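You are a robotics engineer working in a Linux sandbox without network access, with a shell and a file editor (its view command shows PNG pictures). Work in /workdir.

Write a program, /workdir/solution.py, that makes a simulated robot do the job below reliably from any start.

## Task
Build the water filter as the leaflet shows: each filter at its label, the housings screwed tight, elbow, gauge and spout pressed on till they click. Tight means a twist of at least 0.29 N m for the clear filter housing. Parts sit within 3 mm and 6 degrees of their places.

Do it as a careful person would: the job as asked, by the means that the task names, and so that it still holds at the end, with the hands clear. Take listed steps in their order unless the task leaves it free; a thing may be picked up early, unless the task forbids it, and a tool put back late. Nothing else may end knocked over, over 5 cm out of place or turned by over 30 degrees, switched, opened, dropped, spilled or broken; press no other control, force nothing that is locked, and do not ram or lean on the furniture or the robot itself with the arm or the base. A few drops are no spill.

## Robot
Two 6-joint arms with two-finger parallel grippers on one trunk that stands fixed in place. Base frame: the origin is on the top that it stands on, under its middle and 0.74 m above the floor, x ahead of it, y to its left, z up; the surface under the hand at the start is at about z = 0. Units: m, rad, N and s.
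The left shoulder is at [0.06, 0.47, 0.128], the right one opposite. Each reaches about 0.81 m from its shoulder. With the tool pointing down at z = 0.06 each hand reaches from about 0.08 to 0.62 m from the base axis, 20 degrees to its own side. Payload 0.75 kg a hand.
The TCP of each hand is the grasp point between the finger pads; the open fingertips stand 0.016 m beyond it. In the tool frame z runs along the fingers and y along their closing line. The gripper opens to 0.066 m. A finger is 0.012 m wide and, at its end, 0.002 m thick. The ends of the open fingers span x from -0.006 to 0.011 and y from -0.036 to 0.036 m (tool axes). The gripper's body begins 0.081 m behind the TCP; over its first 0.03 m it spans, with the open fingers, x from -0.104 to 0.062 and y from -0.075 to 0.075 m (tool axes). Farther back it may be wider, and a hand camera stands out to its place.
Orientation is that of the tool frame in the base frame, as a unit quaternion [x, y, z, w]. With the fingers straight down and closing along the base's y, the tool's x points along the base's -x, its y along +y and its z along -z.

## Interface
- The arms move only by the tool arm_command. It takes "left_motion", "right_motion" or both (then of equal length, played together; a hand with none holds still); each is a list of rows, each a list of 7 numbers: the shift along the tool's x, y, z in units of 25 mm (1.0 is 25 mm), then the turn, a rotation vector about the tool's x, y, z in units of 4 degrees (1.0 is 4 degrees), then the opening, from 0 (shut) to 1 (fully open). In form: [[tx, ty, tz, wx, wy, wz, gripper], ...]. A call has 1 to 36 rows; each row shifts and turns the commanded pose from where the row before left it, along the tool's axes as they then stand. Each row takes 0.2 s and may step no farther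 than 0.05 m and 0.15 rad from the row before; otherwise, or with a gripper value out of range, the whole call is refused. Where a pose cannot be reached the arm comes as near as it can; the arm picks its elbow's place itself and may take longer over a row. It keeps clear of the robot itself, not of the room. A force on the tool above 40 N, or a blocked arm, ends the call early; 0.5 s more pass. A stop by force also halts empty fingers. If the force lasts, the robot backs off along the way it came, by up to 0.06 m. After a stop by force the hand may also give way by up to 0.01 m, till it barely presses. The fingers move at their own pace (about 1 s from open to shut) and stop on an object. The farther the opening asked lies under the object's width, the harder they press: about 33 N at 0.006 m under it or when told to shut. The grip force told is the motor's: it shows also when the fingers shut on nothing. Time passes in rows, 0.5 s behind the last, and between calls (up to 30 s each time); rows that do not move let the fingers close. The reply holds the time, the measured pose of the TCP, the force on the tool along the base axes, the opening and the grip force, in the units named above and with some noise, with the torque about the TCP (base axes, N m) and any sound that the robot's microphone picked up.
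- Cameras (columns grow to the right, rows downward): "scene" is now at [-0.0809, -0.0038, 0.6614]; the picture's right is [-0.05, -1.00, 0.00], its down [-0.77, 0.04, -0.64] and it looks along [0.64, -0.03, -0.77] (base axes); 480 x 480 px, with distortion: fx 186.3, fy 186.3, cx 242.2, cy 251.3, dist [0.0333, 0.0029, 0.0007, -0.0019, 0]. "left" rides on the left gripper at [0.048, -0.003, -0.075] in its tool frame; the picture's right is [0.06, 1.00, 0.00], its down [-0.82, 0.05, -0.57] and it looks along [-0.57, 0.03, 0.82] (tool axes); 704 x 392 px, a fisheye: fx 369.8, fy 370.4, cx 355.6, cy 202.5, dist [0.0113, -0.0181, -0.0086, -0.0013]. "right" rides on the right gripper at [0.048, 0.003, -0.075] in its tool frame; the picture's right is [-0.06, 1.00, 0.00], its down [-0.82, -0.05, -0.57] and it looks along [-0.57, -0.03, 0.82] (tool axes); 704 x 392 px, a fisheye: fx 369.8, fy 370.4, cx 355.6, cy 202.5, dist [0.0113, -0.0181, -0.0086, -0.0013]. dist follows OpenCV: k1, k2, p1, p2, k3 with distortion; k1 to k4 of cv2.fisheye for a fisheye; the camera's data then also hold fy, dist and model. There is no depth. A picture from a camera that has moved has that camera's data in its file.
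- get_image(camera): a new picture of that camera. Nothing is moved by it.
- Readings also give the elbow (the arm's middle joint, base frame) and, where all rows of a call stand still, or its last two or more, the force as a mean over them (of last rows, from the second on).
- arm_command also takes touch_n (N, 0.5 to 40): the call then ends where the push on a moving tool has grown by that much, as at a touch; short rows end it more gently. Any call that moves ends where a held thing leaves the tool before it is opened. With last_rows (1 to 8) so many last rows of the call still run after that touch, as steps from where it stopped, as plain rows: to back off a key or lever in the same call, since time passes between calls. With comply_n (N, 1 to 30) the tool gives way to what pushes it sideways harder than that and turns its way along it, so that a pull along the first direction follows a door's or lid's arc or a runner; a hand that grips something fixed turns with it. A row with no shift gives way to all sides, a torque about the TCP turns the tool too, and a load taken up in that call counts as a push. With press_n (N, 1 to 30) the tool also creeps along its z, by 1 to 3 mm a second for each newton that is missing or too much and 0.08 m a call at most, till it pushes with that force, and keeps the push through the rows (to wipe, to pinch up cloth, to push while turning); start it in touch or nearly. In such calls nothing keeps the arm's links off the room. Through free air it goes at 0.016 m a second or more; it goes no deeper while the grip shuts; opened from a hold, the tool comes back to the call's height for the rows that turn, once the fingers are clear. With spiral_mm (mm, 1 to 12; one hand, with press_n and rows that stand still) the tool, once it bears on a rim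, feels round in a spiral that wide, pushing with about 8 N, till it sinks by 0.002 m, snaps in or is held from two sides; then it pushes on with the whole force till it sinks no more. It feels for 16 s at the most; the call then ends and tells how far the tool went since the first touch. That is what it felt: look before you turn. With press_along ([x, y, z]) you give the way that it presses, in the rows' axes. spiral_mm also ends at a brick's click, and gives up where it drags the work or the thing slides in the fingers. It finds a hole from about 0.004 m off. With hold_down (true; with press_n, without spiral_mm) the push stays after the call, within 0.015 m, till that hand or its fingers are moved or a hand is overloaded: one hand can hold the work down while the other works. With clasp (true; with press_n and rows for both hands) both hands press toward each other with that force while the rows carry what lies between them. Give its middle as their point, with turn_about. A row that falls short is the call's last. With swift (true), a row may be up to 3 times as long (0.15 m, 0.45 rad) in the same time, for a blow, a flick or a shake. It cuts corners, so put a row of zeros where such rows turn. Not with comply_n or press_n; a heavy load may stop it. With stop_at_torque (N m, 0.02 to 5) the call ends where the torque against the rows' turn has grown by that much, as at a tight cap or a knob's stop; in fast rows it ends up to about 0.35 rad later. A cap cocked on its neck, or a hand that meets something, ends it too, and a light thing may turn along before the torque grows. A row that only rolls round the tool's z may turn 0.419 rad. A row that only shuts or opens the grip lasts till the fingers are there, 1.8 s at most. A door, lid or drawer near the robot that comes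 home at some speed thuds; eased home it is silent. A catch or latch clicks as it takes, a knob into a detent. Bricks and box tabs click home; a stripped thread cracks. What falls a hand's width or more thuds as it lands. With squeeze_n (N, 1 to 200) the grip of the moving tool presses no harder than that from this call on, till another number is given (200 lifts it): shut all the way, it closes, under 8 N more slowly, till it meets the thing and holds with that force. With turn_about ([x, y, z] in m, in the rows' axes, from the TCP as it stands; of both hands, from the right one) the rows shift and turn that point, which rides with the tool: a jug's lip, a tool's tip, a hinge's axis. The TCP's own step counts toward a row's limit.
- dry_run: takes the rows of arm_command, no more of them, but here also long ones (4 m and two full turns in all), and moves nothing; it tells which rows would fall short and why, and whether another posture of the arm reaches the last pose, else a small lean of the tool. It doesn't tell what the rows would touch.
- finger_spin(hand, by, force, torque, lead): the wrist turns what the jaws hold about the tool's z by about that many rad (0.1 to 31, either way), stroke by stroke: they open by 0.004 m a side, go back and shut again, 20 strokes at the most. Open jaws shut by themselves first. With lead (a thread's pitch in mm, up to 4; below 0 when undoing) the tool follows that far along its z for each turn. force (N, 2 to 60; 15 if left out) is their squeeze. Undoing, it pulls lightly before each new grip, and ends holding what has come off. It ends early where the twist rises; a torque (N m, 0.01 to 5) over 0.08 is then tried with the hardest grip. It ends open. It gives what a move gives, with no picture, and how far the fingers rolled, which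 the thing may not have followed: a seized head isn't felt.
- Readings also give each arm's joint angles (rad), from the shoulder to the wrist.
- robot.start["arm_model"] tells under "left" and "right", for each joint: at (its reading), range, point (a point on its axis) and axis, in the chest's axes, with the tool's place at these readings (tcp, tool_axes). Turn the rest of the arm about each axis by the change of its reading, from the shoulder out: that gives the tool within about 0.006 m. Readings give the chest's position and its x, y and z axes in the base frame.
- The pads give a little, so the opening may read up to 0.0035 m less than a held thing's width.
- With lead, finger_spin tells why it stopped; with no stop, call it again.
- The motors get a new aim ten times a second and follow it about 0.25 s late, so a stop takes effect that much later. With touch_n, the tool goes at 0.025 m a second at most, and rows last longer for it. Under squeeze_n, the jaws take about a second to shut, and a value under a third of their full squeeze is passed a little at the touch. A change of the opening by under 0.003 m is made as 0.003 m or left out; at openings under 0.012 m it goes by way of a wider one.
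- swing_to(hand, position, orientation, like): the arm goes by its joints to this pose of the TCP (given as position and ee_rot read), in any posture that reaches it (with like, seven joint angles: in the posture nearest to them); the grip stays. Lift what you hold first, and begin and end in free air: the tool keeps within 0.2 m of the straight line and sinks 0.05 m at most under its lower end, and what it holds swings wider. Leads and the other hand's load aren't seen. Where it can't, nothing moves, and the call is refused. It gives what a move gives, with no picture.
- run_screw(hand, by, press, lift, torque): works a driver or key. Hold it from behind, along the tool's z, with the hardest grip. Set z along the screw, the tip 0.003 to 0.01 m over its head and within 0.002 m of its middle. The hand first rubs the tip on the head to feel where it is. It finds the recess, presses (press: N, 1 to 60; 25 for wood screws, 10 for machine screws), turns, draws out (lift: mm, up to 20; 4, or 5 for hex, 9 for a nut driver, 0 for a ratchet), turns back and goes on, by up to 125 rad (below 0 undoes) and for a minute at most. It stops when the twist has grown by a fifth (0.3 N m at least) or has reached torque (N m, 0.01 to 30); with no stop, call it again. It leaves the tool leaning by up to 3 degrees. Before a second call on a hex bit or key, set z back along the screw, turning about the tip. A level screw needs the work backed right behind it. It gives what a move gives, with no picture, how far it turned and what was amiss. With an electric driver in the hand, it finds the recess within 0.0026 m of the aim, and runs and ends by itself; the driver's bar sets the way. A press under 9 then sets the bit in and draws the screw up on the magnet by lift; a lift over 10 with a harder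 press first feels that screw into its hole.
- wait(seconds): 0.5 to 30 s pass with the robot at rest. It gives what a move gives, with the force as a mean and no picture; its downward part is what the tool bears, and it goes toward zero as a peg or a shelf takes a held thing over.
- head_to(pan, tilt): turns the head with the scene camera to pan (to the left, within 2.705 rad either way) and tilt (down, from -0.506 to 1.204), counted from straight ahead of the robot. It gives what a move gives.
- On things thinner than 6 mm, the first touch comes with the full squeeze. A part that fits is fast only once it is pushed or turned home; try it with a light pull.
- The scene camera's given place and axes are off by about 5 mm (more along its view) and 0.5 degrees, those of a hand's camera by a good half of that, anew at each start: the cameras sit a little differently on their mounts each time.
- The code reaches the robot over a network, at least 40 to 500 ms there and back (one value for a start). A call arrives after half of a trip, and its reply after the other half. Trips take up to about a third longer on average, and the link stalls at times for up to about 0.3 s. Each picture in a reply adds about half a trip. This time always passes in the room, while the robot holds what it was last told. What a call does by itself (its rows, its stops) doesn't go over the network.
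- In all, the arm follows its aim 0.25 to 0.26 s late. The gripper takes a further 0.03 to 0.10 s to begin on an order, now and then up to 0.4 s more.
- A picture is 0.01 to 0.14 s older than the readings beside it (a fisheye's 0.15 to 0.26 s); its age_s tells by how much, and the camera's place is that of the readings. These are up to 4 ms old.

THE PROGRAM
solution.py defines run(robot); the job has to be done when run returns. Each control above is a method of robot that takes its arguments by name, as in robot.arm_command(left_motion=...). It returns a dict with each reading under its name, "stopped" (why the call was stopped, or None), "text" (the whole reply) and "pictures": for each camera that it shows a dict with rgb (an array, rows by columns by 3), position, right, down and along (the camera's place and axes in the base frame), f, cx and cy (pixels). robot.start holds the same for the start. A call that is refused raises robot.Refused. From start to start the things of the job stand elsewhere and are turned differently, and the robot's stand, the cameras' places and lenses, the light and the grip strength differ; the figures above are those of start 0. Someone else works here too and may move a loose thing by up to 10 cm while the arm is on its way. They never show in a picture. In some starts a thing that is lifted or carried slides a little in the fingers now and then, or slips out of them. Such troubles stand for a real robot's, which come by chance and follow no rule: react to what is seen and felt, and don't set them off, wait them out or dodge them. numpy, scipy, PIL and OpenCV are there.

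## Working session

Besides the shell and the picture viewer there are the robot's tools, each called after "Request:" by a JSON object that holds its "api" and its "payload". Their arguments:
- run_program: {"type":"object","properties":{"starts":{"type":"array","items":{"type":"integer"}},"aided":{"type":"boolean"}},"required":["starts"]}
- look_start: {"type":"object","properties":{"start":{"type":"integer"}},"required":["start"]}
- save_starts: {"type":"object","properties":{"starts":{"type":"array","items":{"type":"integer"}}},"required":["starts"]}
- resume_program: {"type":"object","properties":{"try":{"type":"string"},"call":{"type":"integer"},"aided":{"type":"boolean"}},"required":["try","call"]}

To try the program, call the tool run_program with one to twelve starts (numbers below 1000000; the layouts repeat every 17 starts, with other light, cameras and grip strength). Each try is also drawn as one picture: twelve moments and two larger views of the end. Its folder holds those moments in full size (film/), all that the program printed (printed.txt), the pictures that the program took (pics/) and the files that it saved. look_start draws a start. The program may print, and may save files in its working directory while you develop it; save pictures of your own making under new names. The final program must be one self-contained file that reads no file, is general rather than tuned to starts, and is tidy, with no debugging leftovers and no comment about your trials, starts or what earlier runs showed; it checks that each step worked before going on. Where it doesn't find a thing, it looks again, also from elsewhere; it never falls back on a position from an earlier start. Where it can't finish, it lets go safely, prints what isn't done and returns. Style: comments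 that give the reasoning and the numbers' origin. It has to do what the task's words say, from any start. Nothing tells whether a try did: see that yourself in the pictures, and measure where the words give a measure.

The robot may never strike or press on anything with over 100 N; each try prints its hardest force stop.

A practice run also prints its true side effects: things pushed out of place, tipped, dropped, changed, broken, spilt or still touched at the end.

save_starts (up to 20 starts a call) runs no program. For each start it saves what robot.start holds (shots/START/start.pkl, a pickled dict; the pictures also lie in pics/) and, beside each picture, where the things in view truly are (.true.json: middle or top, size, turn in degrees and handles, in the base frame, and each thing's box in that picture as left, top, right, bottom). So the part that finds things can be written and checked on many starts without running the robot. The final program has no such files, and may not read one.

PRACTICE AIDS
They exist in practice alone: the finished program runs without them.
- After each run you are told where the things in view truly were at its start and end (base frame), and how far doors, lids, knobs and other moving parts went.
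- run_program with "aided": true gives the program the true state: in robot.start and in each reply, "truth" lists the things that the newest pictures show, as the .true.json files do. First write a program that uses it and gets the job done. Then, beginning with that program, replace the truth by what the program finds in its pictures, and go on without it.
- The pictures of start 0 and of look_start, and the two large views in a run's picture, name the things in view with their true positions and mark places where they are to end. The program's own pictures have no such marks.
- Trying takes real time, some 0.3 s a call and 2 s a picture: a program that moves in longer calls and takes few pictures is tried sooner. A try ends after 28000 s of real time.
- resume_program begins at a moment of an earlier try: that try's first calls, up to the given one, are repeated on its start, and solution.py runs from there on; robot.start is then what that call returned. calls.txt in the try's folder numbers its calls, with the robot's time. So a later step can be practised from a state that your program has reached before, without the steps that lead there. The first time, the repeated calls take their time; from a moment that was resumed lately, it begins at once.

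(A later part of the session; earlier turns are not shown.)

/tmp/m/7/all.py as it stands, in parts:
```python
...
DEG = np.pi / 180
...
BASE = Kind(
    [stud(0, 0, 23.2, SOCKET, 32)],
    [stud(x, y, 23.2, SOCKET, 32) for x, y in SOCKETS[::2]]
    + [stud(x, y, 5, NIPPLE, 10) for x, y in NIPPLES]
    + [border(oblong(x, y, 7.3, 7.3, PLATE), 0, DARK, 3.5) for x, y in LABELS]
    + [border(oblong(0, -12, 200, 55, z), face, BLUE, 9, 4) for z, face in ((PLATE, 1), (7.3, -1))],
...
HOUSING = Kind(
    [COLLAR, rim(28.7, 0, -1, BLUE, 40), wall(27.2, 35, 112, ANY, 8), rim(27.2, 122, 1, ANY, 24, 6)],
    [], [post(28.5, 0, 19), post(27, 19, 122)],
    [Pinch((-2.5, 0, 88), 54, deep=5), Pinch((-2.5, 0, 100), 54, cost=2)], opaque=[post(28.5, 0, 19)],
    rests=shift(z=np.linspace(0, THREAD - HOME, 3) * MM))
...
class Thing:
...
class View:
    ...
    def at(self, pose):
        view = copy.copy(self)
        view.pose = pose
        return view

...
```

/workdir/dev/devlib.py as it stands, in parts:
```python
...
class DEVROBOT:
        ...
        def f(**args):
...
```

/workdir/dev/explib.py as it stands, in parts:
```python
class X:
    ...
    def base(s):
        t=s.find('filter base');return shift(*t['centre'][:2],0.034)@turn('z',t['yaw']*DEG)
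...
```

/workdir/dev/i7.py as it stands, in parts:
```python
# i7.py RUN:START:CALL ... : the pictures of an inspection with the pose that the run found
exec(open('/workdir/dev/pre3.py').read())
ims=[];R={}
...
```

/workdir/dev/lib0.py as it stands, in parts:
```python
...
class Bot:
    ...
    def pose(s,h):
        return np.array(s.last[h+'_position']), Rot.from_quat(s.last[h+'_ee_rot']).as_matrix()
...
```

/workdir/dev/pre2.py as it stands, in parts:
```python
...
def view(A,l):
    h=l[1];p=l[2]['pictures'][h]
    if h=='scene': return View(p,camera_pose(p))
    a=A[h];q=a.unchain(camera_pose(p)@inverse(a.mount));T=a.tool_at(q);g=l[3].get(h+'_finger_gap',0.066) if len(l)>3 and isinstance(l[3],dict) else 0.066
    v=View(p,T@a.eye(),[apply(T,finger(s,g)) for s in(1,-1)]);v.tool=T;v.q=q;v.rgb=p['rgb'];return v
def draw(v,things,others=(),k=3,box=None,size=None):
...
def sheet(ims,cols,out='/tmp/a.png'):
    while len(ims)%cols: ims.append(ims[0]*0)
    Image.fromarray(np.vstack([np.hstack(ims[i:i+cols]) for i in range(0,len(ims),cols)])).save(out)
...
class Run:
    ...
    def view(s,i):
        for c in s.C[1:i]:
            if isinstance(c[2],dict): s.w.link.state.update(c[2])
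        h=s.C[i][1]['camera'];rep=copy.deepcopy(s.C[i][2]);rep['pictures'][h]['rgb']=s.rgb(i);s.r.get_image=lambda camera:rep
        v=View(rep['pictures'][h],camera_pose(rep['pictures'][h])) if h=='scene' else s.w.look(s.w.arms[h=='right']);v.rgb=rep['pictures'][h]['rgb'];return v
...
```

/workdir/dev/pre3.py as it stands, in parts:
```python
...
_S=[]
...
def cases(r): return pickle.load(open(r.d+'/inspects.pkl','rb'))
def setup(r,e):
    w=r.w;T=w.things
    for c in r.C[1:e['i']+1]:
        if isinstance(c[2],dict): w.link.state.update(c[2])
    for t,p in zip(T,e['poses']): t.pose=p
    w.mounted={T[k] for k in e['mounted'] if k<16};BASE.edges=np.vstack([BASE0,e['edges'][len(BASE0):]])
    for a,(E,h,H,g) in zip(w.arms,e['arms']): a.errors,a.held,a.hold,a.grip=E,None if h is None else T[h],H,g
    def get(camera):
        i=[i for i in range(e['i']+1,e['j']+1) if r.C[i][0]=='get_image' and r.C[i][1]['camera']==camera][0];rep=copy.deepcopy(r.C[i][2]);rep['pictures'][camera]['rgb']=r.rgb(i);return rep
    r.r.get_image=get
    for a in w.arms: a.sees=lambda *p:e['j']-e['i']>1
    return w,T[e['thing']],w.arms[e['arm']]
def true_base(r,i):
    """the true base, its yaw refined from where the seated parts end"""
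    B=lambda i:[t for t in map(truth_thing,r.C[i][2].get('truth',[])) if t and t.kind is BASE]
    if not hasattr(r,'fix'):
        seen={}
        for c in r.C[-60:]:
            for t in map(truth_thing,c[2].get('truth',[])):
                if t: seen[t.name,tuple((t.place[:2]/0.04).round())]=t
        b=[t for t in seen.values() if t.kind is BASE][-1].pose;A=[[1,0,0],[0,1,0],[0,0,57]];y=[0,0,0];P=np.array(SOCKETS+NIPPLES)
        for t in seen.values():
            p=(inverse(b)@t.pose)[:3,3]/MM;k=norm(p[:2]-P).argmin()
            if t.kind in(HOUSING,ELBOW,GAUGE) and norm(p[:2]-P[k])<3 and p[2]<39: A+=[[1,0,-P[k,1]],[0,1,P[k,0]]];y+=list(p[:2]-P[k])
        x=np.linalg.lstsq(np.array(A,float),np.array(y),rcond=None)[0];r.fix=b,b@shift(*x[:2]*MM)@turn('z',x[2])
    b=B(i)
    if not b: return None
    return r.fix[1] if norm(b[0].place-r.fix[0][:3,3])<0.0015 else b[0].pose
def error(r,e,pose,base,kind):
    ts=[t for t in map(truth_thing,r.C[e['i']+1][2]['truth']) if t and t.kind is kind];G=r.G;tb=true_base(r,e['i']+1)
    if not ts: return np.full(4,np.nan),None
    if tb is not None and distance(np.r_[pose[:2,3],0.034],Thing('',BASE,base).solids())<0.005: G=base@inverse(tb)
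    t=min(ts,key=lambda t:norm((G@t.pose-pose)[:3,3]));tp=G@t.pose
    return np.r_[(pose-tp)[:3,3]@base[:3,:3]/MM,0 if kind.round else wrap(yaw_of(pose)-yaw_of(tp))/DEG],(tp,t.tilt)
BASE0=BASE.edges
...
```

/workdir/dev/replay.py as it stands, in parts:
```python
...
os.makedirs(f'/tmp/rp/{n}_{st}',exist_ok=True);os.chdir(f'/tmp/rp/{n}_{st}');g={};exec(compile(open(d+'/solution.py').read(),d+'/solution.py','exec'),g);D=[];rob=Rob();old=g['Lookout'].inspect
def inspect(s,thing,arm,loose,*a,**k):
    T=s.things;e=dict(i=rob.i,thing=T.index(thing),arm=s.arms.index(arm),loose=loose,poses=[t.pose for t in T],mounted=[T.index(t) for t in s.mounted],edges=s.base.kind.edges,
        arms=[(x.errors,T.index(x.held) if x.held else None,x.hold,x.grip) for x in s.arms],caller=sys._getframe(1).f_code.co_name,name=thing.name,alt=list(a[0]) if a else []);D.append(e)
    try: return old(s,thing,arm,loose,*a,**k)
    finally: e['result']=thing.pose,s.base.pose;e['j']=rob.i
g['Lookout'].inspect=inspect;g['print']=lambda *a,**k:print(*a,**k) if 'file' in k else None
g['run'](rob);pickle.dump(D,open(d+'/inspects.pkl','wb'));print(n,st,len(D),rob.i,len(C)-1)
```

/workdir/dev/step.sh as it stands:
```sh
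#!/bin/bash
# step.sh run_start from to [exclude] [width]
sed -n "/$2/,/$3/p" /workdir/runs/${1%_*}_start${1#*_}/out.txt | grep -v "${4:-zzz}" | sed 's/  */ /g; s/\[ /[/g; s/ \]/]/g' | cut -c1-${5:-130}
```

```bash
cd /workdir; cat src/25_vision.py src/30_arm.py
```

```text
# ------------------------------------------------------------------ vision
# Things are found by laying their outlines over the pictures: score() tries many poses
# roughly, fit() draws one of them onto the edges to a fraction of a pixel.

class View:
    """A picture, with the true pose of its camera."""

    def __init__(self, picture, pose, fingers=()):
        self.pose = pose
        self.focal = np.float32([picture["f"], picture["fy"]])
        self.centre = np.float32([picture["cx"], picture["cy"]])
        self.dist, self.fisheye = np.float32(picture["dist"]), picture["model"] == "fisheye"
        # The offset keeps the grain of nearly black pixels from counting as contrast.
        self.colour = cv2.GaussianBlur(picture["rgb"].astype(np.float32), (0, 0), 0.7) + 12
        self.log = np.log(self.colour)
        self.clear = np.zeros(self.colour.shape[:2], np.uint8)
        self.clear[1:-1, 1:-1] = 1
        self.clear = cv2.erode(self.without(fingers).clear, np.ones((5, 5), np.uint8))
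        self.screens = []                              # solids of the other arm at that time

    def without(self, hulls):
        """This view, less what lies behind these sets of points."""
        view = copy.copy(self)
        view.clear = self.clear.copy()
        for points in hulls:
            cv2.fillConvexPoly(view.clear, cv2.convexHull(self.project(points).astype(np.int32)), 0)
        return view

    def at(self, pose):
        view = copy.copy(self)
        view.pose = pose
        return view

    def project(self, points):
        return self.pixels(*np.moveaxis((points - self.pose[:3, 3]) @ self.pose[:3, :3], -1, 0))

    def pixels(self, x, y, z):
        k = self.dist
        if self.fisheye:
            off = np.sqrt(x * x + y * y) + 1e-9
            angle = np.arctan2(off, z)
            s = np.minimum(angle, 1.2) ** 2
            gain = angle * (1 + s * (k[0] + s * (k[1] + s * (k[2] + s * k[3])))) / off
            x, y = x * gain, y * gain
        else:
            x, y = np.clip([x, y] / np.maximum(z, 1e-3), -3, 3)
            s = x * x + y * y
            gain = 1 + s * (k[0] + s * (k[1] + s * k[4]))
            x, y = (x * gain + 2 * k[2] * x * y + k[3] * (s + 2 * x * x),
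                    y * gain + 2 * k[3] * x * y + k[2] * (s + 2 * y * y))
        return np.stack([x * self.focal[0] + self.centre[0], y * self.focal[1] + self.centre[1]], -1)


def sample(image, pixels):
    return cv2.remap(image, np.float32(pixels), None, cv2.INTER_LINEAR, None, cv2.BORDER_REPLICATE)


def outline(edges, poses):
    """For a thing at these poses in a camera's frame: the outline's points, its outward normals,
    its tangents (each coordinate x poses x samples), and which samples are outline at all."""
    edges, poses = np.float32(edges), np.float32(poses)
    turned = np.moveaxis(poses[:, :3, :3], 1, 0)
    centre = turned @ edges[:, 0:3].T + poses[:, :3, 3].T[..., None]
    along, outward = turned @ edges[:, 3:6].T, turned @ edges[:, 6:9].T
    back = along * (centre * along).sum(0) - centre
    span = np.sqrt((back * back).sum(0)) + 1e-6
    back /= span
    side = along[[1, 2, 0]] * back[[2, 0, 1]] - along[[2, 0, 1]] * back[[1, 2, 0]]
    sine = np.minimum(edges[:, 9] / span, 1)
    normal = back * sine + side * np.copysign(np.sqrt(1 - sine ** 2), (side * outward).sum(0) + 1e-6)
    shows = ((normal * outward).sum(0) > edges[:, 10]) & (sine < 0.8)
    return centre + normal * edges[:, 9], normal, along, shows


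def score(edges, poses, views, blur):
    """From -1 to 1: how well the contrasts across the outline, probed blur metres to either
    side, are those expected. Contrast along an edge counts against it."""
    if len(poses) > 1000:
        return np.concatenate([score(edges, poses[k:k + 1000], views, blur)
                               for k in range(0, len(poses), 1000)])
    contrast, unsigned = np.float32(edges[:, 11:]), ~edges[:, 11:].any(1)
    total, count = 0, 0.15 * len(edges)
    for view in views:
        point, normal, along, shows = outline(edges, inverse(view.pose) @ poses)
        at = view.pixels(*point)
        out, on = view.pixels(*point + blur * normal) - at, view.pixels(*point + blur * along) - at
        step = sample(view.log, at - out) - sample(view.log, at + out)
        answer = np.einsum("psc,sc->ps", step, contrast)
        if unsigned.any():
            drift = sample(view.log, at - on) - sample(view.log, at + on)
            answer = np.where(unsigned, (np.abs(step) - np.abs(drift)) @ np.float32(LIGHT), answer)
        shows &= sample(view.clear, at) > 0
        total = total + (np.clip(answer / 0.25, -1, 1) * shows).sum(1)
        count = count + shows.sum(1)
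    return total / count


def best_poses(edges, poses, views, blur, count=1):
    """The best few poses. Of very many, most are first weeded out with a part of the edges."""
    if len(poses) > 1500:
        some = edges[np.linspace(0, len(edges) - 1, min(40, len(edges))).astype(int)]
        poses = poses[np.argsort(-score(some, poses, views, blur))[:600]]
    return poses[np.argsort(-score(edges, poses, views, blur))[:count]]


def distinct(poses, apart, count, points=((0, 0, 0),)):
    """The first few poses that put some of these points so far from where earlier ones put them."""
    chosen = []
    while len(poses) and len(chosen) < count:
        chosen.append(poses[0])
        places = apply(poses, points)
        poses = poses[norm(places - places[0]).max(1) > apart]
    return chosen


def in_sight(points, eye, solids):
    """Which of the points no solid hides from the eye."""
    shares = np.r_[0.008, 0.014, 0.022, 0.035, np.arange(0.05, 0.9, 0.04)]
    rays = points[..., None, :] + (eye - points)[..., None, :] * shares[:, None]
    return distance(rays, solids, 0.0).min(-1) > -1 * MM


def off_stem(kind, pose, view):
    """The spout's shiny stem is full of edges, which a neck laid over it would take for its own."""
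    return view.without([apply(pose, skin([post(8, 0, 170)]))]) if kind is SPOUT else view


def visible_edges(thing, view, others):
    """The samples of the thing's outline that this view should show."""
    edges = thing.kind.edges
    point, normal, _, shows = outline(edges, (inverse(view.pose) @ thing.pose)[None])
    pixels, core = view.pixels(*point), len(thing.kind.core)
    shows = shows[0] & (sample(view.clear, pixels)[0] > 0)
    shows[core:] &= sample(off_stem(thing.kind, thing.pose, view).clear, pixels)[0, core:] > 0
    screens = view.screens + [solid for other in others if other is not thing
                              for solid in other.solids(opaque=True)]
    if not thing.kind.round:
        screens = screens + thing.solids(opaque=True)
    beside = apply(view.pose, (point + 1.2 * MM * normal)[:, 0, shows].T)
    return edges[shows][in_sight(beside, view.pose[:3, 3], screens)]


def find_edges(edges, pose, view, reach):
    """Look up to reach pixels across the outline for the picture's edge. Gives the outline's
    points and normals, its pixels per metre, the edge's offset in pixels, and where one is."""
    point, normal, along, _ = outline(edges, (inverse(view.pose) @ pose)[None])
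    at = view.pixels(*point)[0]
    out = (view.pixels(*point + MM * normal)[0] - at) / MM
    on = unit(view.pixels(*point + MM * along)[0] - at)[:, None]
    steps = np.arange(-reach - 2, reach + 2.1, 0.5)
    line = at[:, None] + unit(out)[:, None] * steps[:, None]
    colour = sum(sample(view.colour, line + k * on) for k in (-1.2, 0, 1.2)) / 3
    slope = norm(colour[:, 5:-3] - colour[:, 3:-5])
    agrees = np.einsum("psc,pc->ps", np.log(colour[:, 1:-7] / colour[:, 7:-1]), edges[:, 11:])
    agrees[~edges[:, 11:].any(1)] = 1
    before, here, after = slope[:, :-2], slope[:, 1:-1], slope[:, 2:]
    steps = steps[5:-5]
    merit = (((here >= before) & (here > after) & (here > 4)) * np.sqrt(here)
             * np.clip(0.5 + agrees[:, 1:-1] / 0.15, 0.25, 1) / (1 + (steps / reach) ** 2))
    best = np.arange(len(edges)), merit.argmax(1)
    bend = np.minimum(before[best] - 2 * here[best] + after[best], -1e-6)
    offset = steps[best[1]] + 0.25 * np.clip((before[best] - after[best]) / bend, -1, 1)
    return (apply(view.pose, point[:, 0].T), normal[:, 0].T @ view.pose[:3, :3].T, norm(out),
            offset, merit[best] > 0)


def spread(across, height, lean, yaw):
    """How far a pose may be off (mm and degrees), as standard deviations in the base's axes."""
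    return np.array([across * MM, across * MM, height * MM, lean * DEG, lean * DEG, yaw * DEG])


def nudge(pose, change):
    """Shift a pose, and turn it about its own origin, along the base's axes."""
    change = np.asarray(change)
    moved = shift(*np.moveaxis(pose[:3, 3] + change[..., :3], -1, 0))
    moved[..., :3, :3] = Rotation.from_rotvec(change[..., 3:]).as_matrix() @ pose[:3, :3]
    return moved


def difference(pose, start):
    """The nudge that takes start to pose."""
    return np.r_[(pose - start)[:3, 3], to_vector(pose @ inverse(start))[3:]]


def nearest(poses, pose, loose):
    return min(poses, key=lambda other: norm(difference(pose, other) / loose), default=pose)


SCATTER = np.random.default_rng(0).normal(size=(360, 6))


def home_in(edges, pose, views, loose, blurs):
    """A better pose within about loose of this one. Round by round, the best poses are
    scattered less widely and scored more sharply."""
    pivot, poses = np.eye(4), pose[None]
    for blur in blurs:
        changes = np.array_split(SCATTER * loose * (blur / blurs[0]) ** 1.5, len(poses))
        poses = np.concatenate([poses] + [nudge(pose @ pivot, change) @ inverse(pivot)
                                          for pose, change in zip(poses, changes)])
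        pivot, poses = shift(*edges[:, :3].mean(0)), best_poses(edges, poses, views, blur * MM, 5)
    return poses[0]


def best_turn(kind, pose, views):
    """The turn about its own axis in which a thing that isn't round matches best."""
    turns = pose @ turn("z", np.arange(0, 360, 3) * DEG)
    views = [off_stem(kind, pose, view) for view in views]
    return best_poses(kind.edges[len(kind.core):], turns, views, (3 if kind is SPOUT else 1.5) * MM)[0]


# share: how much of the visible outline lies on an edge; evidence: how many samples do, less half
# of all (clutter gives up to that); covariance: of the pose; cameras: their poses after the fit.
Fit = collections.namedtuple("Fit", "share evidence covariance cameras")


def fit(subjects, views, others, reaches, eye=spread(1, 0.5, 0.1, 0.1)):
    """Move things onto their edges. subjects: (thing, expected pose, how far it may be off).
    The first camera is taken as right; the others may be off by eye. Gives the first thing's Fit."""
    things, expected, loose = zip(*subjects)
    views = [view.at(view.pose) for view in views]
    bodies = [*things, *views]
    stiffness = np.concatenate([*loose, eye / 1000] + [eye] * (len(views) - 1)) ** -2.0
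    moved = np.concatenate([difference(thing.pose, pose) for thing, pose in zip(things, expected)]
                           + [np.zeros(6)] * len(views))
    sights = [(t, v, visible_edges(thing, view, others))
              for t, thing in enumerate(things) for v, view in enumerate(views, len(things))]
    sights = [sight for sight in sights if len(sight[2])]
    count = sum(len(edges) for t, _, edges in sights if t == 0)
    if not count:
        return Fit(0.0, 0.0, np.diag(loose[0] ** 2), [view.pose for view in views])
    for reach in reaches:
        blocks = []
        for t, v, edges in sights:
            point, normal, scale, offset, found = find_edges(edges, bodies[t].pose, bodies[v], reach)
            block = np.zeros((len(edges), len(moved)))
            for index, sign in ((t, 1), (v, -1)):
                lever = np.cross(point - bodies[index].pose[:3, 3], normal)
                block[:, 6 * index:6 * index + 6] = sign * scale[:, None] * np.c_[normal, lever]
            blocks.append((block, offset, found))
        slopes, offset, found = (np.concatenate(column) for column in zip(*blocks))
        change = np.zeros(len(moved))
        for width in np.geomspace(reach, max(reach / 5, 0.7), 5):      # outliers fade out
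            weight = found / (1 + ((offset - slopes @ change) / width) ** 2) ** 2
            firmness = slopes.T @ (slopes * weight[:, None]) + np.diag(stiffness)
            change = np.linalg.solve(firmness, slopes.T @ (weight * offset) - stiffness * moved)
        moved += change
        for body, step in zip(bodies, change.reshape(-1, 6)):
            body.pose = nudge(body.pose, step)
    on_edge = (found & (np.abs(offset - slopes @ change) < 1.2))[:count].sum()
    return Fit(on_edge / (count + 4), on_edge - count / 2, inverse(firmness)[:6, :6],
               [view.pose for view in views])


# ------------------------------------------------------------------ arms

ROW_UNITS = np.repeat([25 * MM, 4 * DEG], 3)
HAND_SKIN = np.vstack([skin(HAND[:2], 14 * MM), skin(HAND[2:], 24 * MM)])


class Trouble(Exception):
    """Something didn't go as planned; the step is tried again from how things then stand."""


class Link:
    """The robot, with its latest readings and whether a fitting has clicked (and not popped off)."""

    def __init__(self, robot):
        self.robot = robot
        self.state = dict(robot.start)
        self.clicked = False

    def call(self, name, **arguments):
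        try:
            reply = getattr(self.robot, name)(**arguments)
        except self.robot.Refused as refusal:
            raise Trouble(f"a call was refused: {refusal}") from refusal
        self.state.update(reply)
        for line in reply["text"].splitlines():
            for sound in re.findall("snap|click|pop", line) if line.startswith("heard") else ():
                self.clicked = sound != "pop"
        return reply


def camera_pose(picture):
    pose = shift(*picture["position"])
    axes = np.array([picture["right"], picture["down"], picture["along"]]).T
    pose[:3, :3] = Rotation.from_matrix(axes).as_matrix()
    return pose


def rows_for(step):
    """A step of the tool as one row, or as several where one may not go that far."""
    vector = np.round(to_vector(step), 7)
    if norm(vector[:3]) < 0.049 and norm(vector[3:]) < (0.148 if vector[:5].any() else 0.415):
        return [vector / ROW_UNITS]
    half = from_vector(vector / 2)
    return rows_for(half) + rows_for(inverse(half) @ step)


class Arm:
    """One arm: its kinematics, their calibration, the room it takes and its basic moves.

    Joints: waist, shoulder, elbow, forearm roll, wrist pitch, wrist roll, the rolls counted
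    as on the right arm. Poses given to and by an Arm are true ones, not the motors' readings.
    errors: 6 joint offsets, the shoulder's shift and turn, the camera's shift and turn.
    """

    STIFFNESS = np.array([65, 215, 410, 52, 75, 9.0])  # N m / rad, measured against a fixed grip

    def __init__(self, link, side):
        self.link, self.side = link, side
        model = link.state["arm_model"][side]
        real = [0, 1, 3, 4, 5, 6]                      # the third joint listed cannot move
        points = np.array(model["point"]) + link.state["chest position"]
        way = model["axis"][0][2]
        self.real, self.sign = real, np.array([way, 1, 1, way, 1, way])
        self.ends = np.array(model["range"])[real] + [0.02, -0.02]
        self.shoulder = points[1]
        self.upper = norm(points[3] - points[1])
        self.fore = norm(points[5] - points[3])
        self.hand = norm(np.array(model["tcp"]) - model["point"][5])
        waist = way * model["at"][0]
        out = (points[3] - points[1]) @ [np.cos(waist), np.sin(waist), 0]
        self.crook = np.arctan2(out, points[3, 2] - points[1, 2]) - model["at"][1]
        # Plans keep short of the joints' ends, of a straight elbow and of where the wrist flips.
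        self.limits = self.ends + [0.08, -0.08]
        self.limits[2:5] = [self.crook + 0.34, 2.6], [-2.4, 2.4], [0.3, 2.1]
        tool = self.chain(np.array(model["at"])[real] * self.sign)[-1]
        self.mount = inverse(tool) @ camera_pose(link.state["pictures"][side])
        self.errors = np.zeros(18)
        self.gap = OPEN                                # as commanded
        self.slack = np.zeros(6)                       # command less reading less sag
        self.held, self.hold, self.grip = None, None, None   # what, its pose in the tool, how
        self.goal, self.shunned = self.q, []           # postures: the latest, and troublesome ones

    # ---- kinematics

    def chain(self, q):
        """Poses of elbow, wrist and tool as the motors would read them."""
        q = np.moveaxis(q, -1, 0)
        elbow = (shift(*self.shoulder) @ turn("z", q[0]) @ turn("y", q[1] + self.crook)
                 @ shift(z=self.upper))
        wrist = elbow @ turn("y", q[2] - self.crook) @ shift(z=self.fore)
        tool = wrist @ turn("z", q[3]) @ turn("y", q[4]) @ turn("z", q[5]) @ shift(z=self.hand)
        return elbow, wrist, tool

    def unchain(self, tool, least_bend=0.0):
        """Inverse of chain, elbow up. A pose out of reach is drawn in at the same height."""
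        x, y, z = np.moveaxis(tool[..., :3, 3] - self.hand * tool[..., :3, 2] - self.shoulder, -1, 0)
        squares, product = self.upper ** 2 + self.fore ** 2, 2 * self.upper * self.fore
        bend = np.arccos(np.clip((x * x + y * y + z * z - squares) / product, -1, np.cos(least_bend)))
        span = np.sqrt(squares + product * np.cos(bend))
        waist = np.arctan2(y, x)
        lean = (np.arccos(np.minimum(z / span, 1))
                - np.arctan2(self.fore * np.sin(bend), self.upper + self.fore * np.cos(bend)))
        rest = turn("y", -lean - bend) @ turn("z", -waist) @ tool
        return np.stack([waist, lean - self.crook, bend + self.crook,
                         np.arctan2(rest[..., 1, 2], rest[..., 0, 2]),
                         np.arccos(np.clip(rest[..., 2, 2], -1, 1)),
                         np.arctan2(rest[..., 2, 1], -rest[..., 2, 0])], -1)

    def root(self):
        return shift(*self.shoulder) @ from_vector(self.errors[6:12]) @ shift(*-self.shoulder)

    def tool_at(self, q):
        return self.root() @ self.chain(q + self.errors[:6])[-1]

    def eye(self):
        """The camera's pose in the tool's frame."""
        return shift(*self.errors[12:15]) @ self.mount @ from_vector(np.r_[0, 0, 0, self.errors[15:]])

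    def joints_near(self, tool):
        """Joint readings that put the tool as near to that pose as it comes."""
        return np.clip(self.unchain(inverse(self.root()) @ tool, 0.18) - self.errors[:6], *self.ends.T)

    def joints_for(self, tool):
        """Joint readings that put the tool there; NaN where no plan should count on it."""
        q = self.joints_near(tool)
        allowed = ((q > self.limits[:, 0]) & (q < self.limits[:, 1])).all(-1, keepdims=True)
        return np.where(allowed, q, np.nan)

    # ---- readings

    def reading(self, name):
        return np.array(self.link.state[f"{self.side}_{name}"])

    @property
    def q(self):
        """Joint angles; the position reading has finer steps than the angles, so it is used."""
        tool = self.chain(self.reading("joint angles")[self.real] * self.sign)[-1]
        tool[:3, 3] = self.reading("position")
        return self.unchain(tool)

    @property
    def tool(self):
        return self.tool_at(self.q)

    def support(self):
        """How hard something bears the hand up. The shoulder's torque tells it to 3 N; the force
        reading as a whole has more of the joints' friction in it, as a shorter lever would."""
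        lever = self.reading("position") - self.shoulder
        torque = np.cross(lever, self.reading("wrist_force")) + self.reading("moment")
        return torque @ unit(np.cross(lever, UP)) / max(norm(lever[:2]), 0.45)

    # ---- the room it takes

    def bones(self, q):
        """Shoulder, elbow and wrist points."""
        elbow, wrist, _ = (self.root() @ pose for pose in self.chain(q + self.errors[:6]))
        return self.shoulder + 0 * elbow[..., :3, 3], elbow[..., :3, 3], wrist[..., :3, 3]

    def solids(self, q=None):
        q = self.q if q is None else q
        tool, (shoulder, elbow, wrist) = self.tool_at(q), np.array(self.bones(q)) / MM
        half = self.reading("finger_gap") / 2 / MM
        fingers = [box(x, side * (half + np.array(y)), z) for side in (1, -1) for x, y, z in
                   (((-10, 14), (0, 9), (-10, 14)), ((-25, 27), (3, 23), (-74, -10)))]
        return ([(tool @ pose, size) for pose, size in HAND + fingers]
                + [rod(shoulder, elbow, 50), rod(elbow, wrist, 40)])

    def burdened(self, q=None):
        """Its solids, and those of what it holds."""
        q = self.q if q is None else q
        load = self.held.kind.solids if self.held else []
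        return self.solids(q) + [(self.tool_at(q) @ self.hold @ pose, size) for pose, size in load]

    def sees(self, thing, place):
        """Whether a part on the base is well within its camera's picture, and near enough to measure."""
        ends = lattice(*place[:2, None], PLATE * MM + np.array([0, thing.kind.height]))
        x, y, z = apply(inverse(self.tool @ self.eye()), ends).T
        return ((np.hypot(x, y) < 0.6 * z) & (z < 0.42)).any()

    def clearance(self, q, solids, gap=None, load=True):
        """Least distance from arm, hand and load to the solids, for each joint vector."""
        gap = self.reading("finger_gap") if gap is None else gap
        points = np.vstack([finger(1, gap), finger(-1, gap), HAND_SKIN])
        allowance = 0.6 * np.maximum(points[:, 2], 0)  # fingertips are meant to come close
        if load and self.held:
            points = np.vstack([points, apply(self.hold, self.held.kind.skin)])
            allowance = np.pad(allowance, (0, len(points) - len(allowance)))
        shoulder, elbow, wrist = self.bones(q)
        links = np.concatenate([np.linspace((shoulder + elbow) / 2, elbow, 4, axis=-2),
                                np.linspace(elbow, wrist, 10, axis=-2)], -2)
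        return np.minimum((distance(apply(self.tool_at(q), points), solids, 0.04) + allowance).min(-1),
                          distance(links, solids, 0.08).min(-1) - 0.04)

    # ---- moves

    def sag(self, q):
        """Command less reading in the middle of the dead band: gravity bends the servos."""
        sag = np.zeros(np.shape(q))
        sag[..., 1] = -0.036 * norm(self.chain(q)[1][..., :2, 3] - self.shoulder[:2])
        sag[..., 2] = -0.007
        return sag

    def dead_band(self):
        """How far a joint's command must lead before friction lets it move (rad): a little
        under what small steps to and fro show, so as never to overshoot."""
        return np.array([0.002, -0.72 * self.sag(self.q)[1], 0.005, 0.0023, 0.0026, 0.0024])

    def give(self, q, point):
        """How far the command must lead for each newton that the arm pushes down at a point."""
        moved = self.tool_at(q + 1e-5 * np.eye(6)) @ inverse(self.tool_at(q))
        return (point[2] - apply(moved, [point])[:, 0, 2]) / 1e-5 / self.STIFFNESS

    def bearing_down(self, q, point, force):
        """The command with which the arm at q pushes straight down, against its own friction."""
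        return q + [0, 0.01, 0.002, 0, 0, 0] + force * self.give(q, point)

    def send(self, rows, **options):
        rows = [[*map(float, row), self.gap / OPEN] for row in rows]
        for first in range(0, len(rows), 36):
            stopped = self.link.call("arm_command", **{self.side + "_motion": rows[first:first + 36]},
                                     **options)["stopped"]
            if self.held:
                self.held.pose = self.tool @ self.hold
            if stopped:
                self.slack = np.zeros(6)
                if "spiral_mm" not in options or "left the tool" in stopped:
                    raise Trouble(f"the {self.side} arm {stopped}")

    def play(self, aims, rest=0, **options):
        """One row for each joint vector in aims, then rows at rest."""
        aims = np.vstack([self.q + self.slack, aims])
        if np.isnan(aims).any():
            raise Trouble(f"out of the {self.side} arm's reach")
        poses = self.chain(aims + self.sag(aims))[-1]
        rows = [row for step in inverse(poses[:-1]) @ poses[1:] for row in rows_for(step)]
        self.send(rows + [np.zeros(6)] * rest, **options)
        self.slack = aims[-1] - self.q

    def follow(self, path, rest=0):
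        """Run through joint vectors in free air, leading each joint by its dead band. What
        the joints fall short beyond that, the next move makes up."""
        band, slack, aims = self.dead_band(), self.slack, []
        steps = np.diff(np.vstack([self.q, path]), axis=0)
        for q, step in zip(path, steps):
            slack = np.clip(slack + band * step / 0.001, -band, band)
            aims.append(q + slack)
        self.play(aims, rest)
        self.slack = np.where(np.abs(steps[-1]) > 0.01, slack, np.clip(self.slack, -band, band))

    def line(self, tool, step=15 * MM, rest=0):
        """Straight move of the tool, so far a row; it is drawn in where the reach ends."""
        start = self.tool
        way = to_vector(inverse(start) @ tool)
        count = int(max(norm(way[:3]) / step, norm(way[3:]) / 0.1)) + 1
        poses = np.array([blend(start, tool, (k + 1) / count) for k in range(count)])
        self.follow(self.joints_near(poses), rest)

    def creep(self, tool, point=PAD, across=1 * MM, height=1.5 * MM, step=np.inf, firm=7):
        """Correct until a point of the tool's frame is where that pose puts it, sinking by at
        most step at a time, or until something bears the hand up with firm newtons.
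        Gives how far above its goal the point has stayed."""
        goal = apply(tool, [point])[0]
        for left in range(12, -1, -1):
            miss = apply(self.tool, [point])[0] - goal
            LOG("    creep", miss / MM, "sup %.1f" % self.support(), "bend %.2f" % (self.q[2] - self.crook), self.slack[1:3] * 1000)  #DEV
            if self.support() > firm:
                self.ease()
                break
            # Each correction lands about 0.5 mm off, so the later ones are judged more mildly.
            mild = 1 + max(7 - left, 0) / 7
            if not left or (abs(miss[2]) < mild * height and norm(miss[:2]) < mild * across):
                break
            aside = miss[:2] * (norm(miss[:2]) < across)
            self.line(shift(*aside, max(miss[2] - step, 0)) @ tool, 4 * MM)
        return miss[2]

    def ease(self):
        """Take back, bit by bit, the part of the command that only presses."""
        for _ in range(4):
            if self.support() > 4:
                self.play([self.q + self.slack - 0.6 * self.support() * self.give(self.q, self.tool[:3, 3])])
                LOG("    ease", self.tool[:3, 3] / MM, "sup %.1f" % self.support())  #DEV

    def feel_for_hole(self):
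        """Rub what rests on an edge round in a spiral, till it sinks."""
        before = self.tool  #DEV
        self.send(np.zeros((3, 6)), spiral_mm=3, press_n=5, press_along=(-self.tool[2, :3]).tolist())
        LOG("    spiral", (self.tool - before)[:3, 3] / MM, self.reading("wrist_force"), "sup %.1f" % self.support())  #DEV
        self.slack = self.bearing_down(self.q, self.tool[:3, 3], self.support() / 2) - self.q
        self.ease()

    def arc(self, centre, angle):
        """Joint vectors that turn the tool about an upright axis, starting where it is."""
        tool = self.tool
        rolling = tool[2, 2] < -np.cos(4 * DEG) and norm(tool[:2, 3] - centre[:2]) < 3 * MM
        angles = np.linspace(0, angle, int(abs(angle) / (0.25 if rolling else 0.125)) + 2)
        if rolling:
            return np.clip(self.q - np.outer(angles, np.eye(6)[5]), *self.ends.T)
        return self.joints_near(shift(*centre) @ turn("z", angles) @ shift(*-centre) @ tool)

    def twist(self):
        """The torque against a clockwise turn: the lesser of what is read about the vertical and
        of what the wrist's roll, the joint with the least friction, makes of it."""
        moment, axis = self.reading("moment"), self.chain(self.q)[-1][:3, 2]
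        return min(moment[2], moment @ axis / axis[2])

    def jaws(self, gap, **options):
        self.gap = gap
        self.play([self.q + self.slack], **options)
        return float(self.reading("finger_gap"))
```

```bash
cd /workdir; python3 - <<'E'
s=open('dev/replay.py').read()
a=s.index("def inspect(");b=s.index("g['Lookout'].inspect=inspect")
s=s[:a]+'''oldlook=g['Lookout'].look
def look(s,arm):
    v=oldlook(s,arm);v.call=rob.i;return v
g['Lookout'].look=look
def inspect(s,thing,views,loose,or_at):
    T=s.things;f=sys._getframe(1);e=dict(i=rob.i,thing=T.index(thing),arm=s.arms.index(f.f_locals['arm']),loose=loose,poses=[t.pose for t in T],mounted=[T.index(t) for t in s.mounted],edges=s.base.kind.edges,home=thing.home,
        arms=[(x.errors,T.index(x.held) if x.held else None,x.hold,x.grip) for x in s.arms],caller=sys._getframe(2).f_code.co_name,name=thing.name,alt=np.float32(or_at),views=[v.call for v in views]);D.append(e)
    try: e['ok']=False;e['ok']=old(s,thing,views,loose,or_at);return e['ok']
    finally: e['result']=thing.pose,s.base.pose
'''+s[b:]
open('dev/replay.py','w').write(s)
s=open('dev/pre3.py').read()
a=s.index("def setup(");b=s.index("def true_base")
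s=s[:a]+'''def setup(r,e):
    w=r.w;del w.things[16:];T=w.things
    for p in e['poses'][16:]:
        g=Thing('ghost',copy.copy(HOUSING),p);g.kind.opaque=[];T.append(g)
    for a,(E,h,H,g) in zip(w.arms,e['arms']): a.errors,a.held,a.hold,a.grip=E,None if h is None else T[h],H,g
    V=[r.view(i) for i in e['views']]
    for c in r.C[1:e['i']+1]:
        if isinstance(c[2],dict): w.link.state.update(c[2])
    for t,p in zip(T,e['poses']): t.pose=p
    w.mounted={T[k] for k in e['mounted']};BASE.edges=np.vstack([BASE0,e['edges'][len(BASE0):]]);T[e['thing']].home=e['home']
    return w,T[e['thing']],V
'''+s[b:]
s=s.replace("ts=[t for t in map(truth_thing,r.C[e['i']+1][2]['truth']) if t and t.kind is kind];G=r.G;tb=true_base(r,e['i']+1)","ts=[t for i in e['views'][::-1] for t in map(truth_thing,r.C[i][2]['truth']) if t and t.kind is kind];G=r.G;tb=next((b for b in (true_base(r,i) for i in e['views']) if b is not None),None)")
open('dev/pre3.py','w').write(s)
E
cat dev/devlib.py; export OMP_NUM_THREADS=1 OPENBLAS_NUM_THREADS=1; echo 26 27 24 25 29 21 33 17 | xargs -n1 -P2 python3 dev/replay.py 022
```

```text
import pickle, time as _time, traceback
np.set_printoptions(precision=1, suppress=True, linewidth=200)
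_OUT=[None]; _CALLS=[]; _LAST={}; _ALL={}
def LOG(*a):
    if _OUT[0] is None: _OUT[0]=open('out.txt','w')
    print('[%d %.0fs]'%(len(_CALLS)-1,_LAST.get('time',0)),*a,file=_OUT[0],flush=True)
_STD=('time','left_','right_','chest','head pan','left joints allow','right joints allow','taken','stops so far')
def truth_thing(t):
    KINDS={'base':BASE,'ring':RING,'sediment':FILTER,'carbon':FILTER,'resin':FILTER,'housing':HOUSING,'elbow':ELBOW,'gauge':GAUGE,'spout':SPOUT,'leaflet':LEAFLET,'grey tray':LEFT_TRAY}
    n=[k for k in KINDS if k in t['name']]
    if not n: return None
    n=n[0];K=KINDS[n]
    if 'pose' in t: T=Thing(n,K if n!='grey tray' or t['pose'][1,3]>0 else RIGHT_TRAY,t['pose']);T.tilt=0;return T
    R=turn('z',t['yaw']*DEG);h=t['size'][2]
    off={'base':(0,0.012),'elbow':(0.008,0),'spout':(0,0.0325)}.get(n,(0,0))
    if n=='spout': R=R@turn('x',t['tilt']*DEG)
    if n in('leaflet','grey tray'): R=R@turn('z',np.pi/2)
    if n=='grey tray' and t['size'][0]<0.21: K=RIGHT_TRAY
    T=Thing(n,K,shift(*t['centre'])@R@shift(*off,-h/2));T.tilt=t['tilt'];return T
def SEEN(msg,thing,share=None,base=None):
    ts=[t for t in map(truth_thing,_LAST.get('truth',[])) if t and t.kind is thing.kind]
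    if msg=='calibrated' and ts: _ALL['gauge']=thing.pose@inverse(ts[0].pose)
    G=_ALL.get('gauge',np.eye(4));tb=[t for t in map(truth_thing,_LAST.get('truth',[])) if t and t.kind is BASE]
    if base and distance(np.r_[thing.place[:2],PLATE*MM],base.solids())<5*MM:
        thing=Thing(thing.name,thing.kind,inverse(base.pose)@thing.pose);msg+=' onbase'
        if tb: G=inverse(tb[0].pose)
    for t in ts: t.pose=G@t.pose
    o='%s %s %s'%(msg,thing.name,'' if share is None else '%.2f'%share)
    if thing.pose is not None:
        o+=' at %s lean %.1f'%(thing.place/MM,lean_of(thing.pose)/DEG)+('' if thing.kind.round else ' yaw %.1f'%(yaw_of(thing.pose)/DEG))
        if ts:
            t=min(ts,key=lambda t:norm(t.place-thing.place))
            o+=' ERR %s'%((thing.place-t.place)/MM)+('' if thing.kind.round else ' %.1f'%(wrap(yaw_of(thing.pose)-yaw_of(t.pose))/DEG))+(' tilt %s'%t.tilt if t.tilt else '')+(' '+t.name if t.kind is FILTER else '')
    LOG(o)
def _light(reply):
    r=dict(reply)
    if r.get('pictures'): r['pictures']={c:{k:v for k,v in p.items() if k!='rgb'} for c,p in r['pictures'].items()}
    return r
class DEVROBOT:
    def __init__(s,robot):
        s.robot=robot;s.start=robot.start;s.Refused=robot.Refused;_CALLS.append(('start',{},_light(robot.start),_time.time()));_LAST.update(_light(robot.start))
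    def __getattr__(s,name):
        def f(**args):
            try: reply=getattr(s.robot,name)(**args)
            except s.Refused as e:
                _CALLS.append((name,args,str(e),_time.time()));raise
            _CALLS.append((name,args,_light(reply),_time.time()));_LAST.update(_light(reply))
            extra=[l for l in reply['text'].split('\n') if l and not l.startswith(_STD)]
            if extra or reply['stopped']: LOG('  >>',name,{k:v for k,v in args.items() if 'motion' not in k},extra,reply['stopped'] if not extra else '')
            if len(_CALLS)%50==0: DEVSAVE()
            return reply
        return f
def DEVSAVE():
    pickle.dump(_CALLS,open('calls.pkl','wb'))

_STATES={}
def DEVSTATE(job,name):
    T=job.things
    _STATES[name]=dict(call=len(_CALLS)-1,poses=[t.pose for t in T],mounted=[T.index(t) for t in job.mounted],filters=[T.index(t) for t in job.filters],arms=[(a.errors,a.slack,a.gap) for a in job.arms],labels=job.labels)
    pickle.dump(_STATES,open('states.pkl','wb'))
022 26 31 320 320
022 27 35 394 394
022 25 36 358 358
022 24 35 387 387
022 29 33 316 316
022 21 36 358 358
022 33 35 340 340
022 17 34 373 373
```

```bash
cd /workdir; cat > dev/i8.py <<'E'
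# i8.py run:start:call ... : redo these inspects with the present code, and draw them
exec(open('/workdir/dev/pre3.py').read())
_fit=fit;LAST={}
def fit(subjects,views,*a,**k):
    f=_fit(subjects,views,*a,**k);LAST['v']=[v.at(c) for v,c in zip(views,f.cameras)];return f
ims=[]
for a in sys.argv[1:]:
    n,st,i=a.split(':');r=Run(n,int(st));e=[e for e in cases(r) if e['i']==int(i)][0]
    w,t,V=setup(r,e);p0=t.pose;ok=w.inspect(t,V,e['loose'],e['alt'].astype(float));er,tr=error(r,e,t.pose,w.base.pose,t.kind)
    print(a,ok,_S[-1],'err',er,'was',error(r,e,*e['result'],t.kind)[0],'prior',error(r,e,p0,e['poses'][0],t.kind)[0],'lean',(t.pose[:2,2]@w.base.pose[:2,:2])/DEG,'tilt',tr and tr[1])
    row=[draw(v,[t,w.base],w.things,size=500) for v in LAST['v']];ims+=row+[row[0]*0]*(3-len(row))
sheet(ims,3)
E
export OMP_NUM_THREADS=1 OPENBLAS_NUM_THREADS=1; python3 dev/i8.py 022:26:288 022:27:354
```

```text
[-1 0s]     neck 89
022:26:288 True ('   inspect 3', np.float64(0.573134328358209)) err [-1.8 -2.3 -1.9 -5.2] was [-1.8 -2.3 -1.9 -5.2] prior [-1.9 -3.4 -1.4 -3.8] lean [-0.1  0.1] tilt 1
[-1 0s]     neck 107
022:27:354 True ('   inspect 3', np.float64(0.7159763313609467)) err [-1.1 -3.1 -0.2 -1.2] was [-1.2 -3.1 -0.2 -1.2] prior [-1.7 -2.  -0.4 -0.1] lean [-0.2 -0.3] tilt 1
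```

View /tmp/a.png

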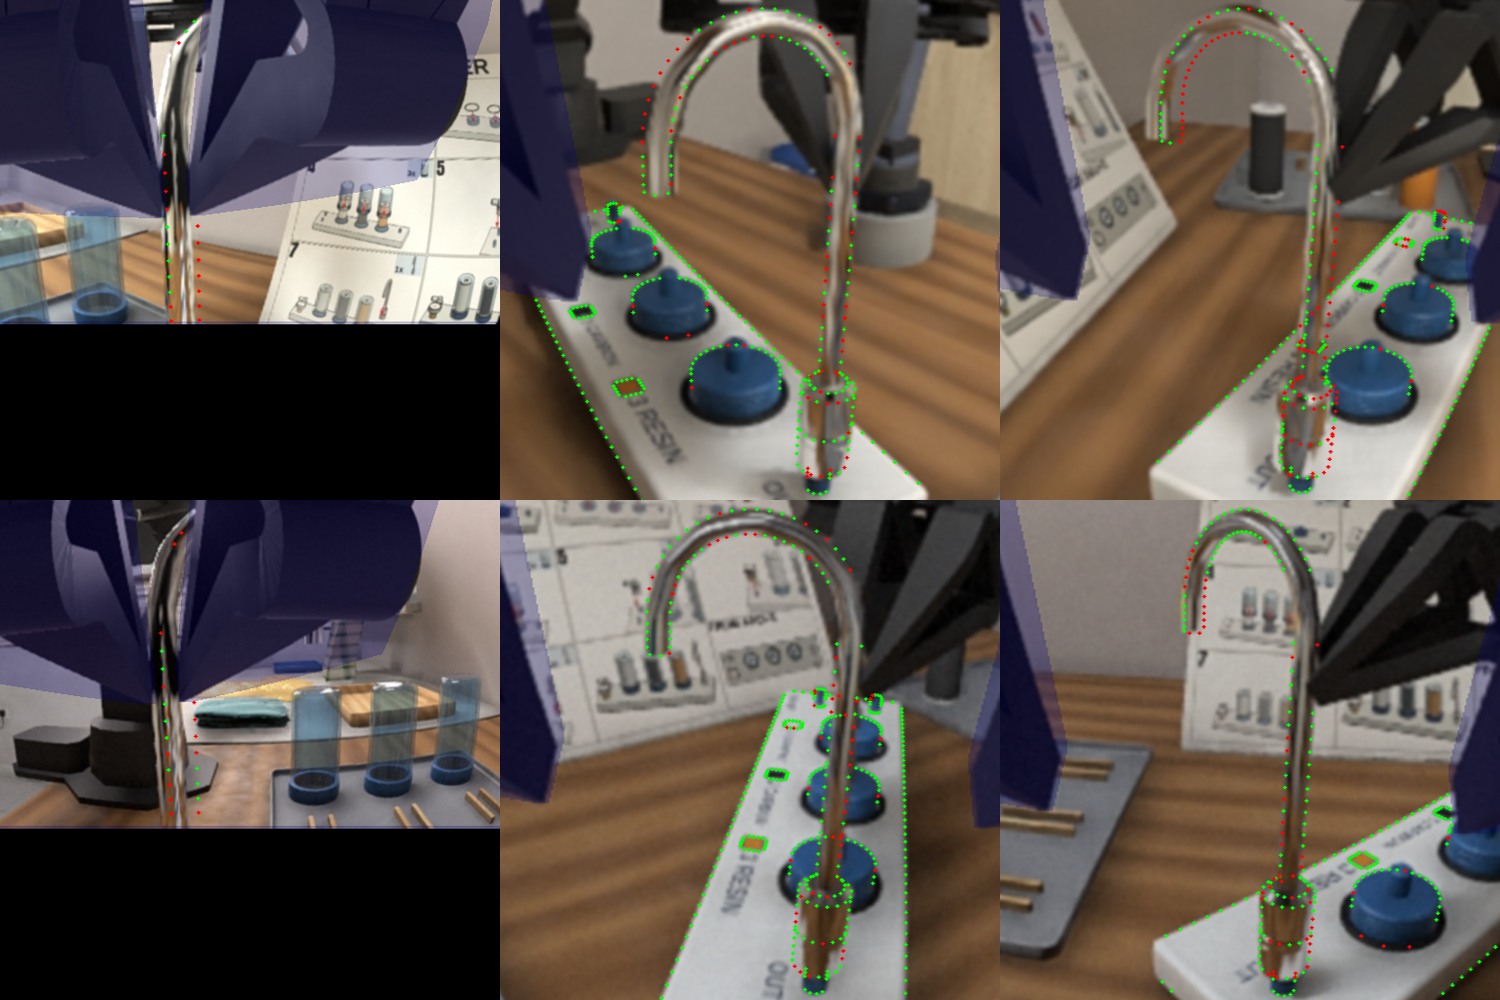

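```bash
cd /workdir; dev/step.sh 022_27 "STEP spout 1" "STEP spout 2" "xxx" 200 | head -40; export OMP_NUM_THREADS=1 OPENBLAS_NUM_THREADS=1; python3 - <<'E'
exec(open('/workdir/dev/pre3.py').read())
r=Run('022',27)
for i in range(365,381):
    c=r.C[i];print(i,c[0],[(k,len(v)) for k,v in c[1].items() if 'motion' in k],[ (t['centre'],t['yaw'],t['tilt'],t['size']) for t in c[2].get('truth',[]) if 'spout' in t['name']], c[2].get('left_position'),c[2].get('right_position'),c[2].get('left_finger_gap'),c[2].get('left_wrist_force'),c[2].get('right_wrist_force'))
print([t for t in r.C[369][2]['truth'] if 'spout' in t['name']])
E
python3 dev/i8.py 022:27:369 022:26:303
```

```text
[366 582s] STEP spout 1
[367 584s] plan spout left grip 0 -9 turn 0 [1. 5.1]
[369 586s] register 198 base 0.89 at [323.9 5.9 -0.5] lean 0.1 yaw 133.4 ERR [2.6 -1.4 -0.5] -0.1
[369 586s] neck 31
[369 586s] inspect 1 onbase spout 0.60 at [174.6 0.3 63.6] lean 2.0 yaw 3.5 ERR [2.5 0.1 -0.9] -2.5
[372 592s] creep [1.2 -2.9 1.6] sup 2.1 bend 1.85 [2.8 5.]
[373 593s] creep [0.3 0.1 -0.9] sup -0.6 bend 1.86 [-9.1 5.]
[374 594s] gripped gap 20.8 33.0 [-0.3 -5.2 0.]
[374 594s] TROUBLE the fingers didn't close on the spout
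[374 594s] STEP spout 2
365 arm_command [('right_motion', 2)] [([0.219, 0.153, 0.146], 138.0, 1, [0.022, 0.087, 0.191])] [0.0619, 0.143, 0.2173] [0.204, 0.1123, 0.1835] 0.0659 [0.7, 0.9, 0.0] [-2.3, -4.4, 7.2]
366 arm_command [('right_motion', 1)] [([0.219, 0.153, 0.146], 138.0, 1, [0.022, 0.087, 0.191])] [0.0619, 0.143, 0.2173] [0.2037, 0.1127, 0.1834] 0.0659 [-0.1, 0.4, 0.0] [-1.2, -2.2, 1.5]
367 arm_command [('right_motion', 4)] [([0.219, 0.154, 0.159], 139.0, 0, [0.022, 0.087, 0.191])] [0.0619, 0.143, 0.2173] [0.2041, 0.1133, 0.1965] 0.0659 [0.6, 0.3, 0.4] [-0.9, -0.5, -3.9]
368 arm_command [('left_motion', 6)] [([0.219, 0.154, 0.16], 139.0, 0, [0.022, 0.087, 0.191])] [0.1475, 0.1347, 0.1531] [0.204, 0.1134, 0.1975] 0.0659 [-1.2, 0.1, 1.1] [0.5, -0.2, -2.3]
369 get_image [] [([0.219, 0.154, 0.16], 139.0, 0, [0.022, 0.087, 0.191])] None None None None None
370 arm_command [('left_motion', 1)] [([0.219, 0.154, 0.161], 139.0, 0, [0.022, 0.087, 0.191])] [0.1479, 0.1351, 0.1525] [0.2042, 0.1137, 0.1983] 0.0282 [0.1, 2.2, 0.1] [0.4, 0.5, -2.9]
371 arm_command [('left_motion', 2)] [([0.219, 0.154, 0.161], 139.0, 0, [0.022, 0.087, 0.191])] [0.1661, 0.1348, 0.1379] [0.2043, 0.1137, 0.1988] 0.0282 [0.1, 3.3, 0.1] [0.0, -0.3, -3.4]
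372 arm_command [('left_motion', 4)] [([0.219, 0.154, 0.162], 139.0, 0, [0.022, 0.087, 0.191])] [0.1901, 0.132, 0.1234] [0.2043, 0.1135, 0.1993] 0.0282 [-0.4, -1.5, 2.7] [-0.2, 1.3, -3.0]
373 arm_command [('left_motion', 1)] [([0.219, 0.154, 0.162], 139.0, 0, [0.022, 0.087, 0.191])] [0.1892, 0.1351, 0.1209] [0.2043, 0.1135, 0.1996] 0.0282 [-0.9, -3.9, -0.8] [0.1, 0.2, -2.0]
374 arm_command [('left_motion', 1)] [([0.219, 0.154, 0.162], 139.0, 0, [0.022, 0.087, 0.191])] [0.1893, 0.1353, 0.1209] [0.2043, 0.1135, 0.1998] 0.0208 [-0.3, -5.2, 0.0] [-0.1, 1.7, -3.6]
375 arm_command [('left_motion', 1)] [([0.219, 0.154, 0.163], 139.0, 0, [0.022, 0.087, 0.191])] [0.1893, 0.1353, 0.121] [0.2044, 0.1136, 0.2002] 0.0307 [0.1, 0.5, 0.3] [0.9, -0.1, -2.7]
376 arm_command [('left_motion', 6)] [([0.219, 0.154, 0.163], 139.0, 1, [0.022, 0.087, 0.191])] [0.1424, 0.134, 0.1474] [0.2044, 0.1136, 0.2007] 0.0307 [0.0, -0.8, -2.2] [0.1, 1.8, -1.8]
377 arm_command [('left_motion', 1)] [([0.219, 0.154, 0.164], 139.0, 1, [0.022, 0.087, 0.191])] [0.1422, 0.1341, 0.1476] [0.2043, 0.1134, 0.2008] 0.0659 [-0.6, -1.7, -3.3] [-0.1, 0.3, -1.5]
378 arm_command [('right_motion', 4)] [([0.218, 0.152, 0.177], 139.0, 1, [0.022, 0.087, 0.191])] [0.142, 0.1337, 0.1481] [0.2035, 0.1121, 0.2143] 0.0659 [0.7, -0.3, -1.8] [0.1, 1.4, -3.3]
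379 arm_command [('left_motion', 7)] [([0.218, 0.153, 0.178], 139.0, 0, [0.022, 0.087, 0.191])] [0.1548, 0.1574, 0.1711] [0.2036, 0.1124, 0.2159] 0.0659 [-1.4, -3.0, -1.5] [1.0, 2.2, -2.6]
380 get_image [] [([0.218, 0.153, 0.179], 139.0, 0, [0.022, 0.087, 0.191])] None None None None None
[{'name': 'swan neck spout', 'centre': [0.219, 0.154, 0.16], 'size': [0.022, 0.087, 0.191], 'yaw': 139.0, 'tilt': 0, 'foot_top_z': [0.065, 0.256]}]
[-1 0s]     neck 31
022:27:369 True ('   inspect 1', np.float64(0.6046511627906976)) err [ 2.5  0.1 -0.9 -2.5] was [ 2.5  0.1 -0.9 -2.5] prior [-5.5 -2.4 -2.4 -5.5] lean [0.8 2. ] tilt 0
[-1 0s]     neck 12
022:26:303 False ('   inspect 1', 0) err [-0.4 -2.1 -2.4 -4.1] was [-0.4 -2.1 -2.4 -4.1] prior [-3.4 -3.3 -2.6 -6.8] lean [ 2.2 -1.1] tilt 1
```

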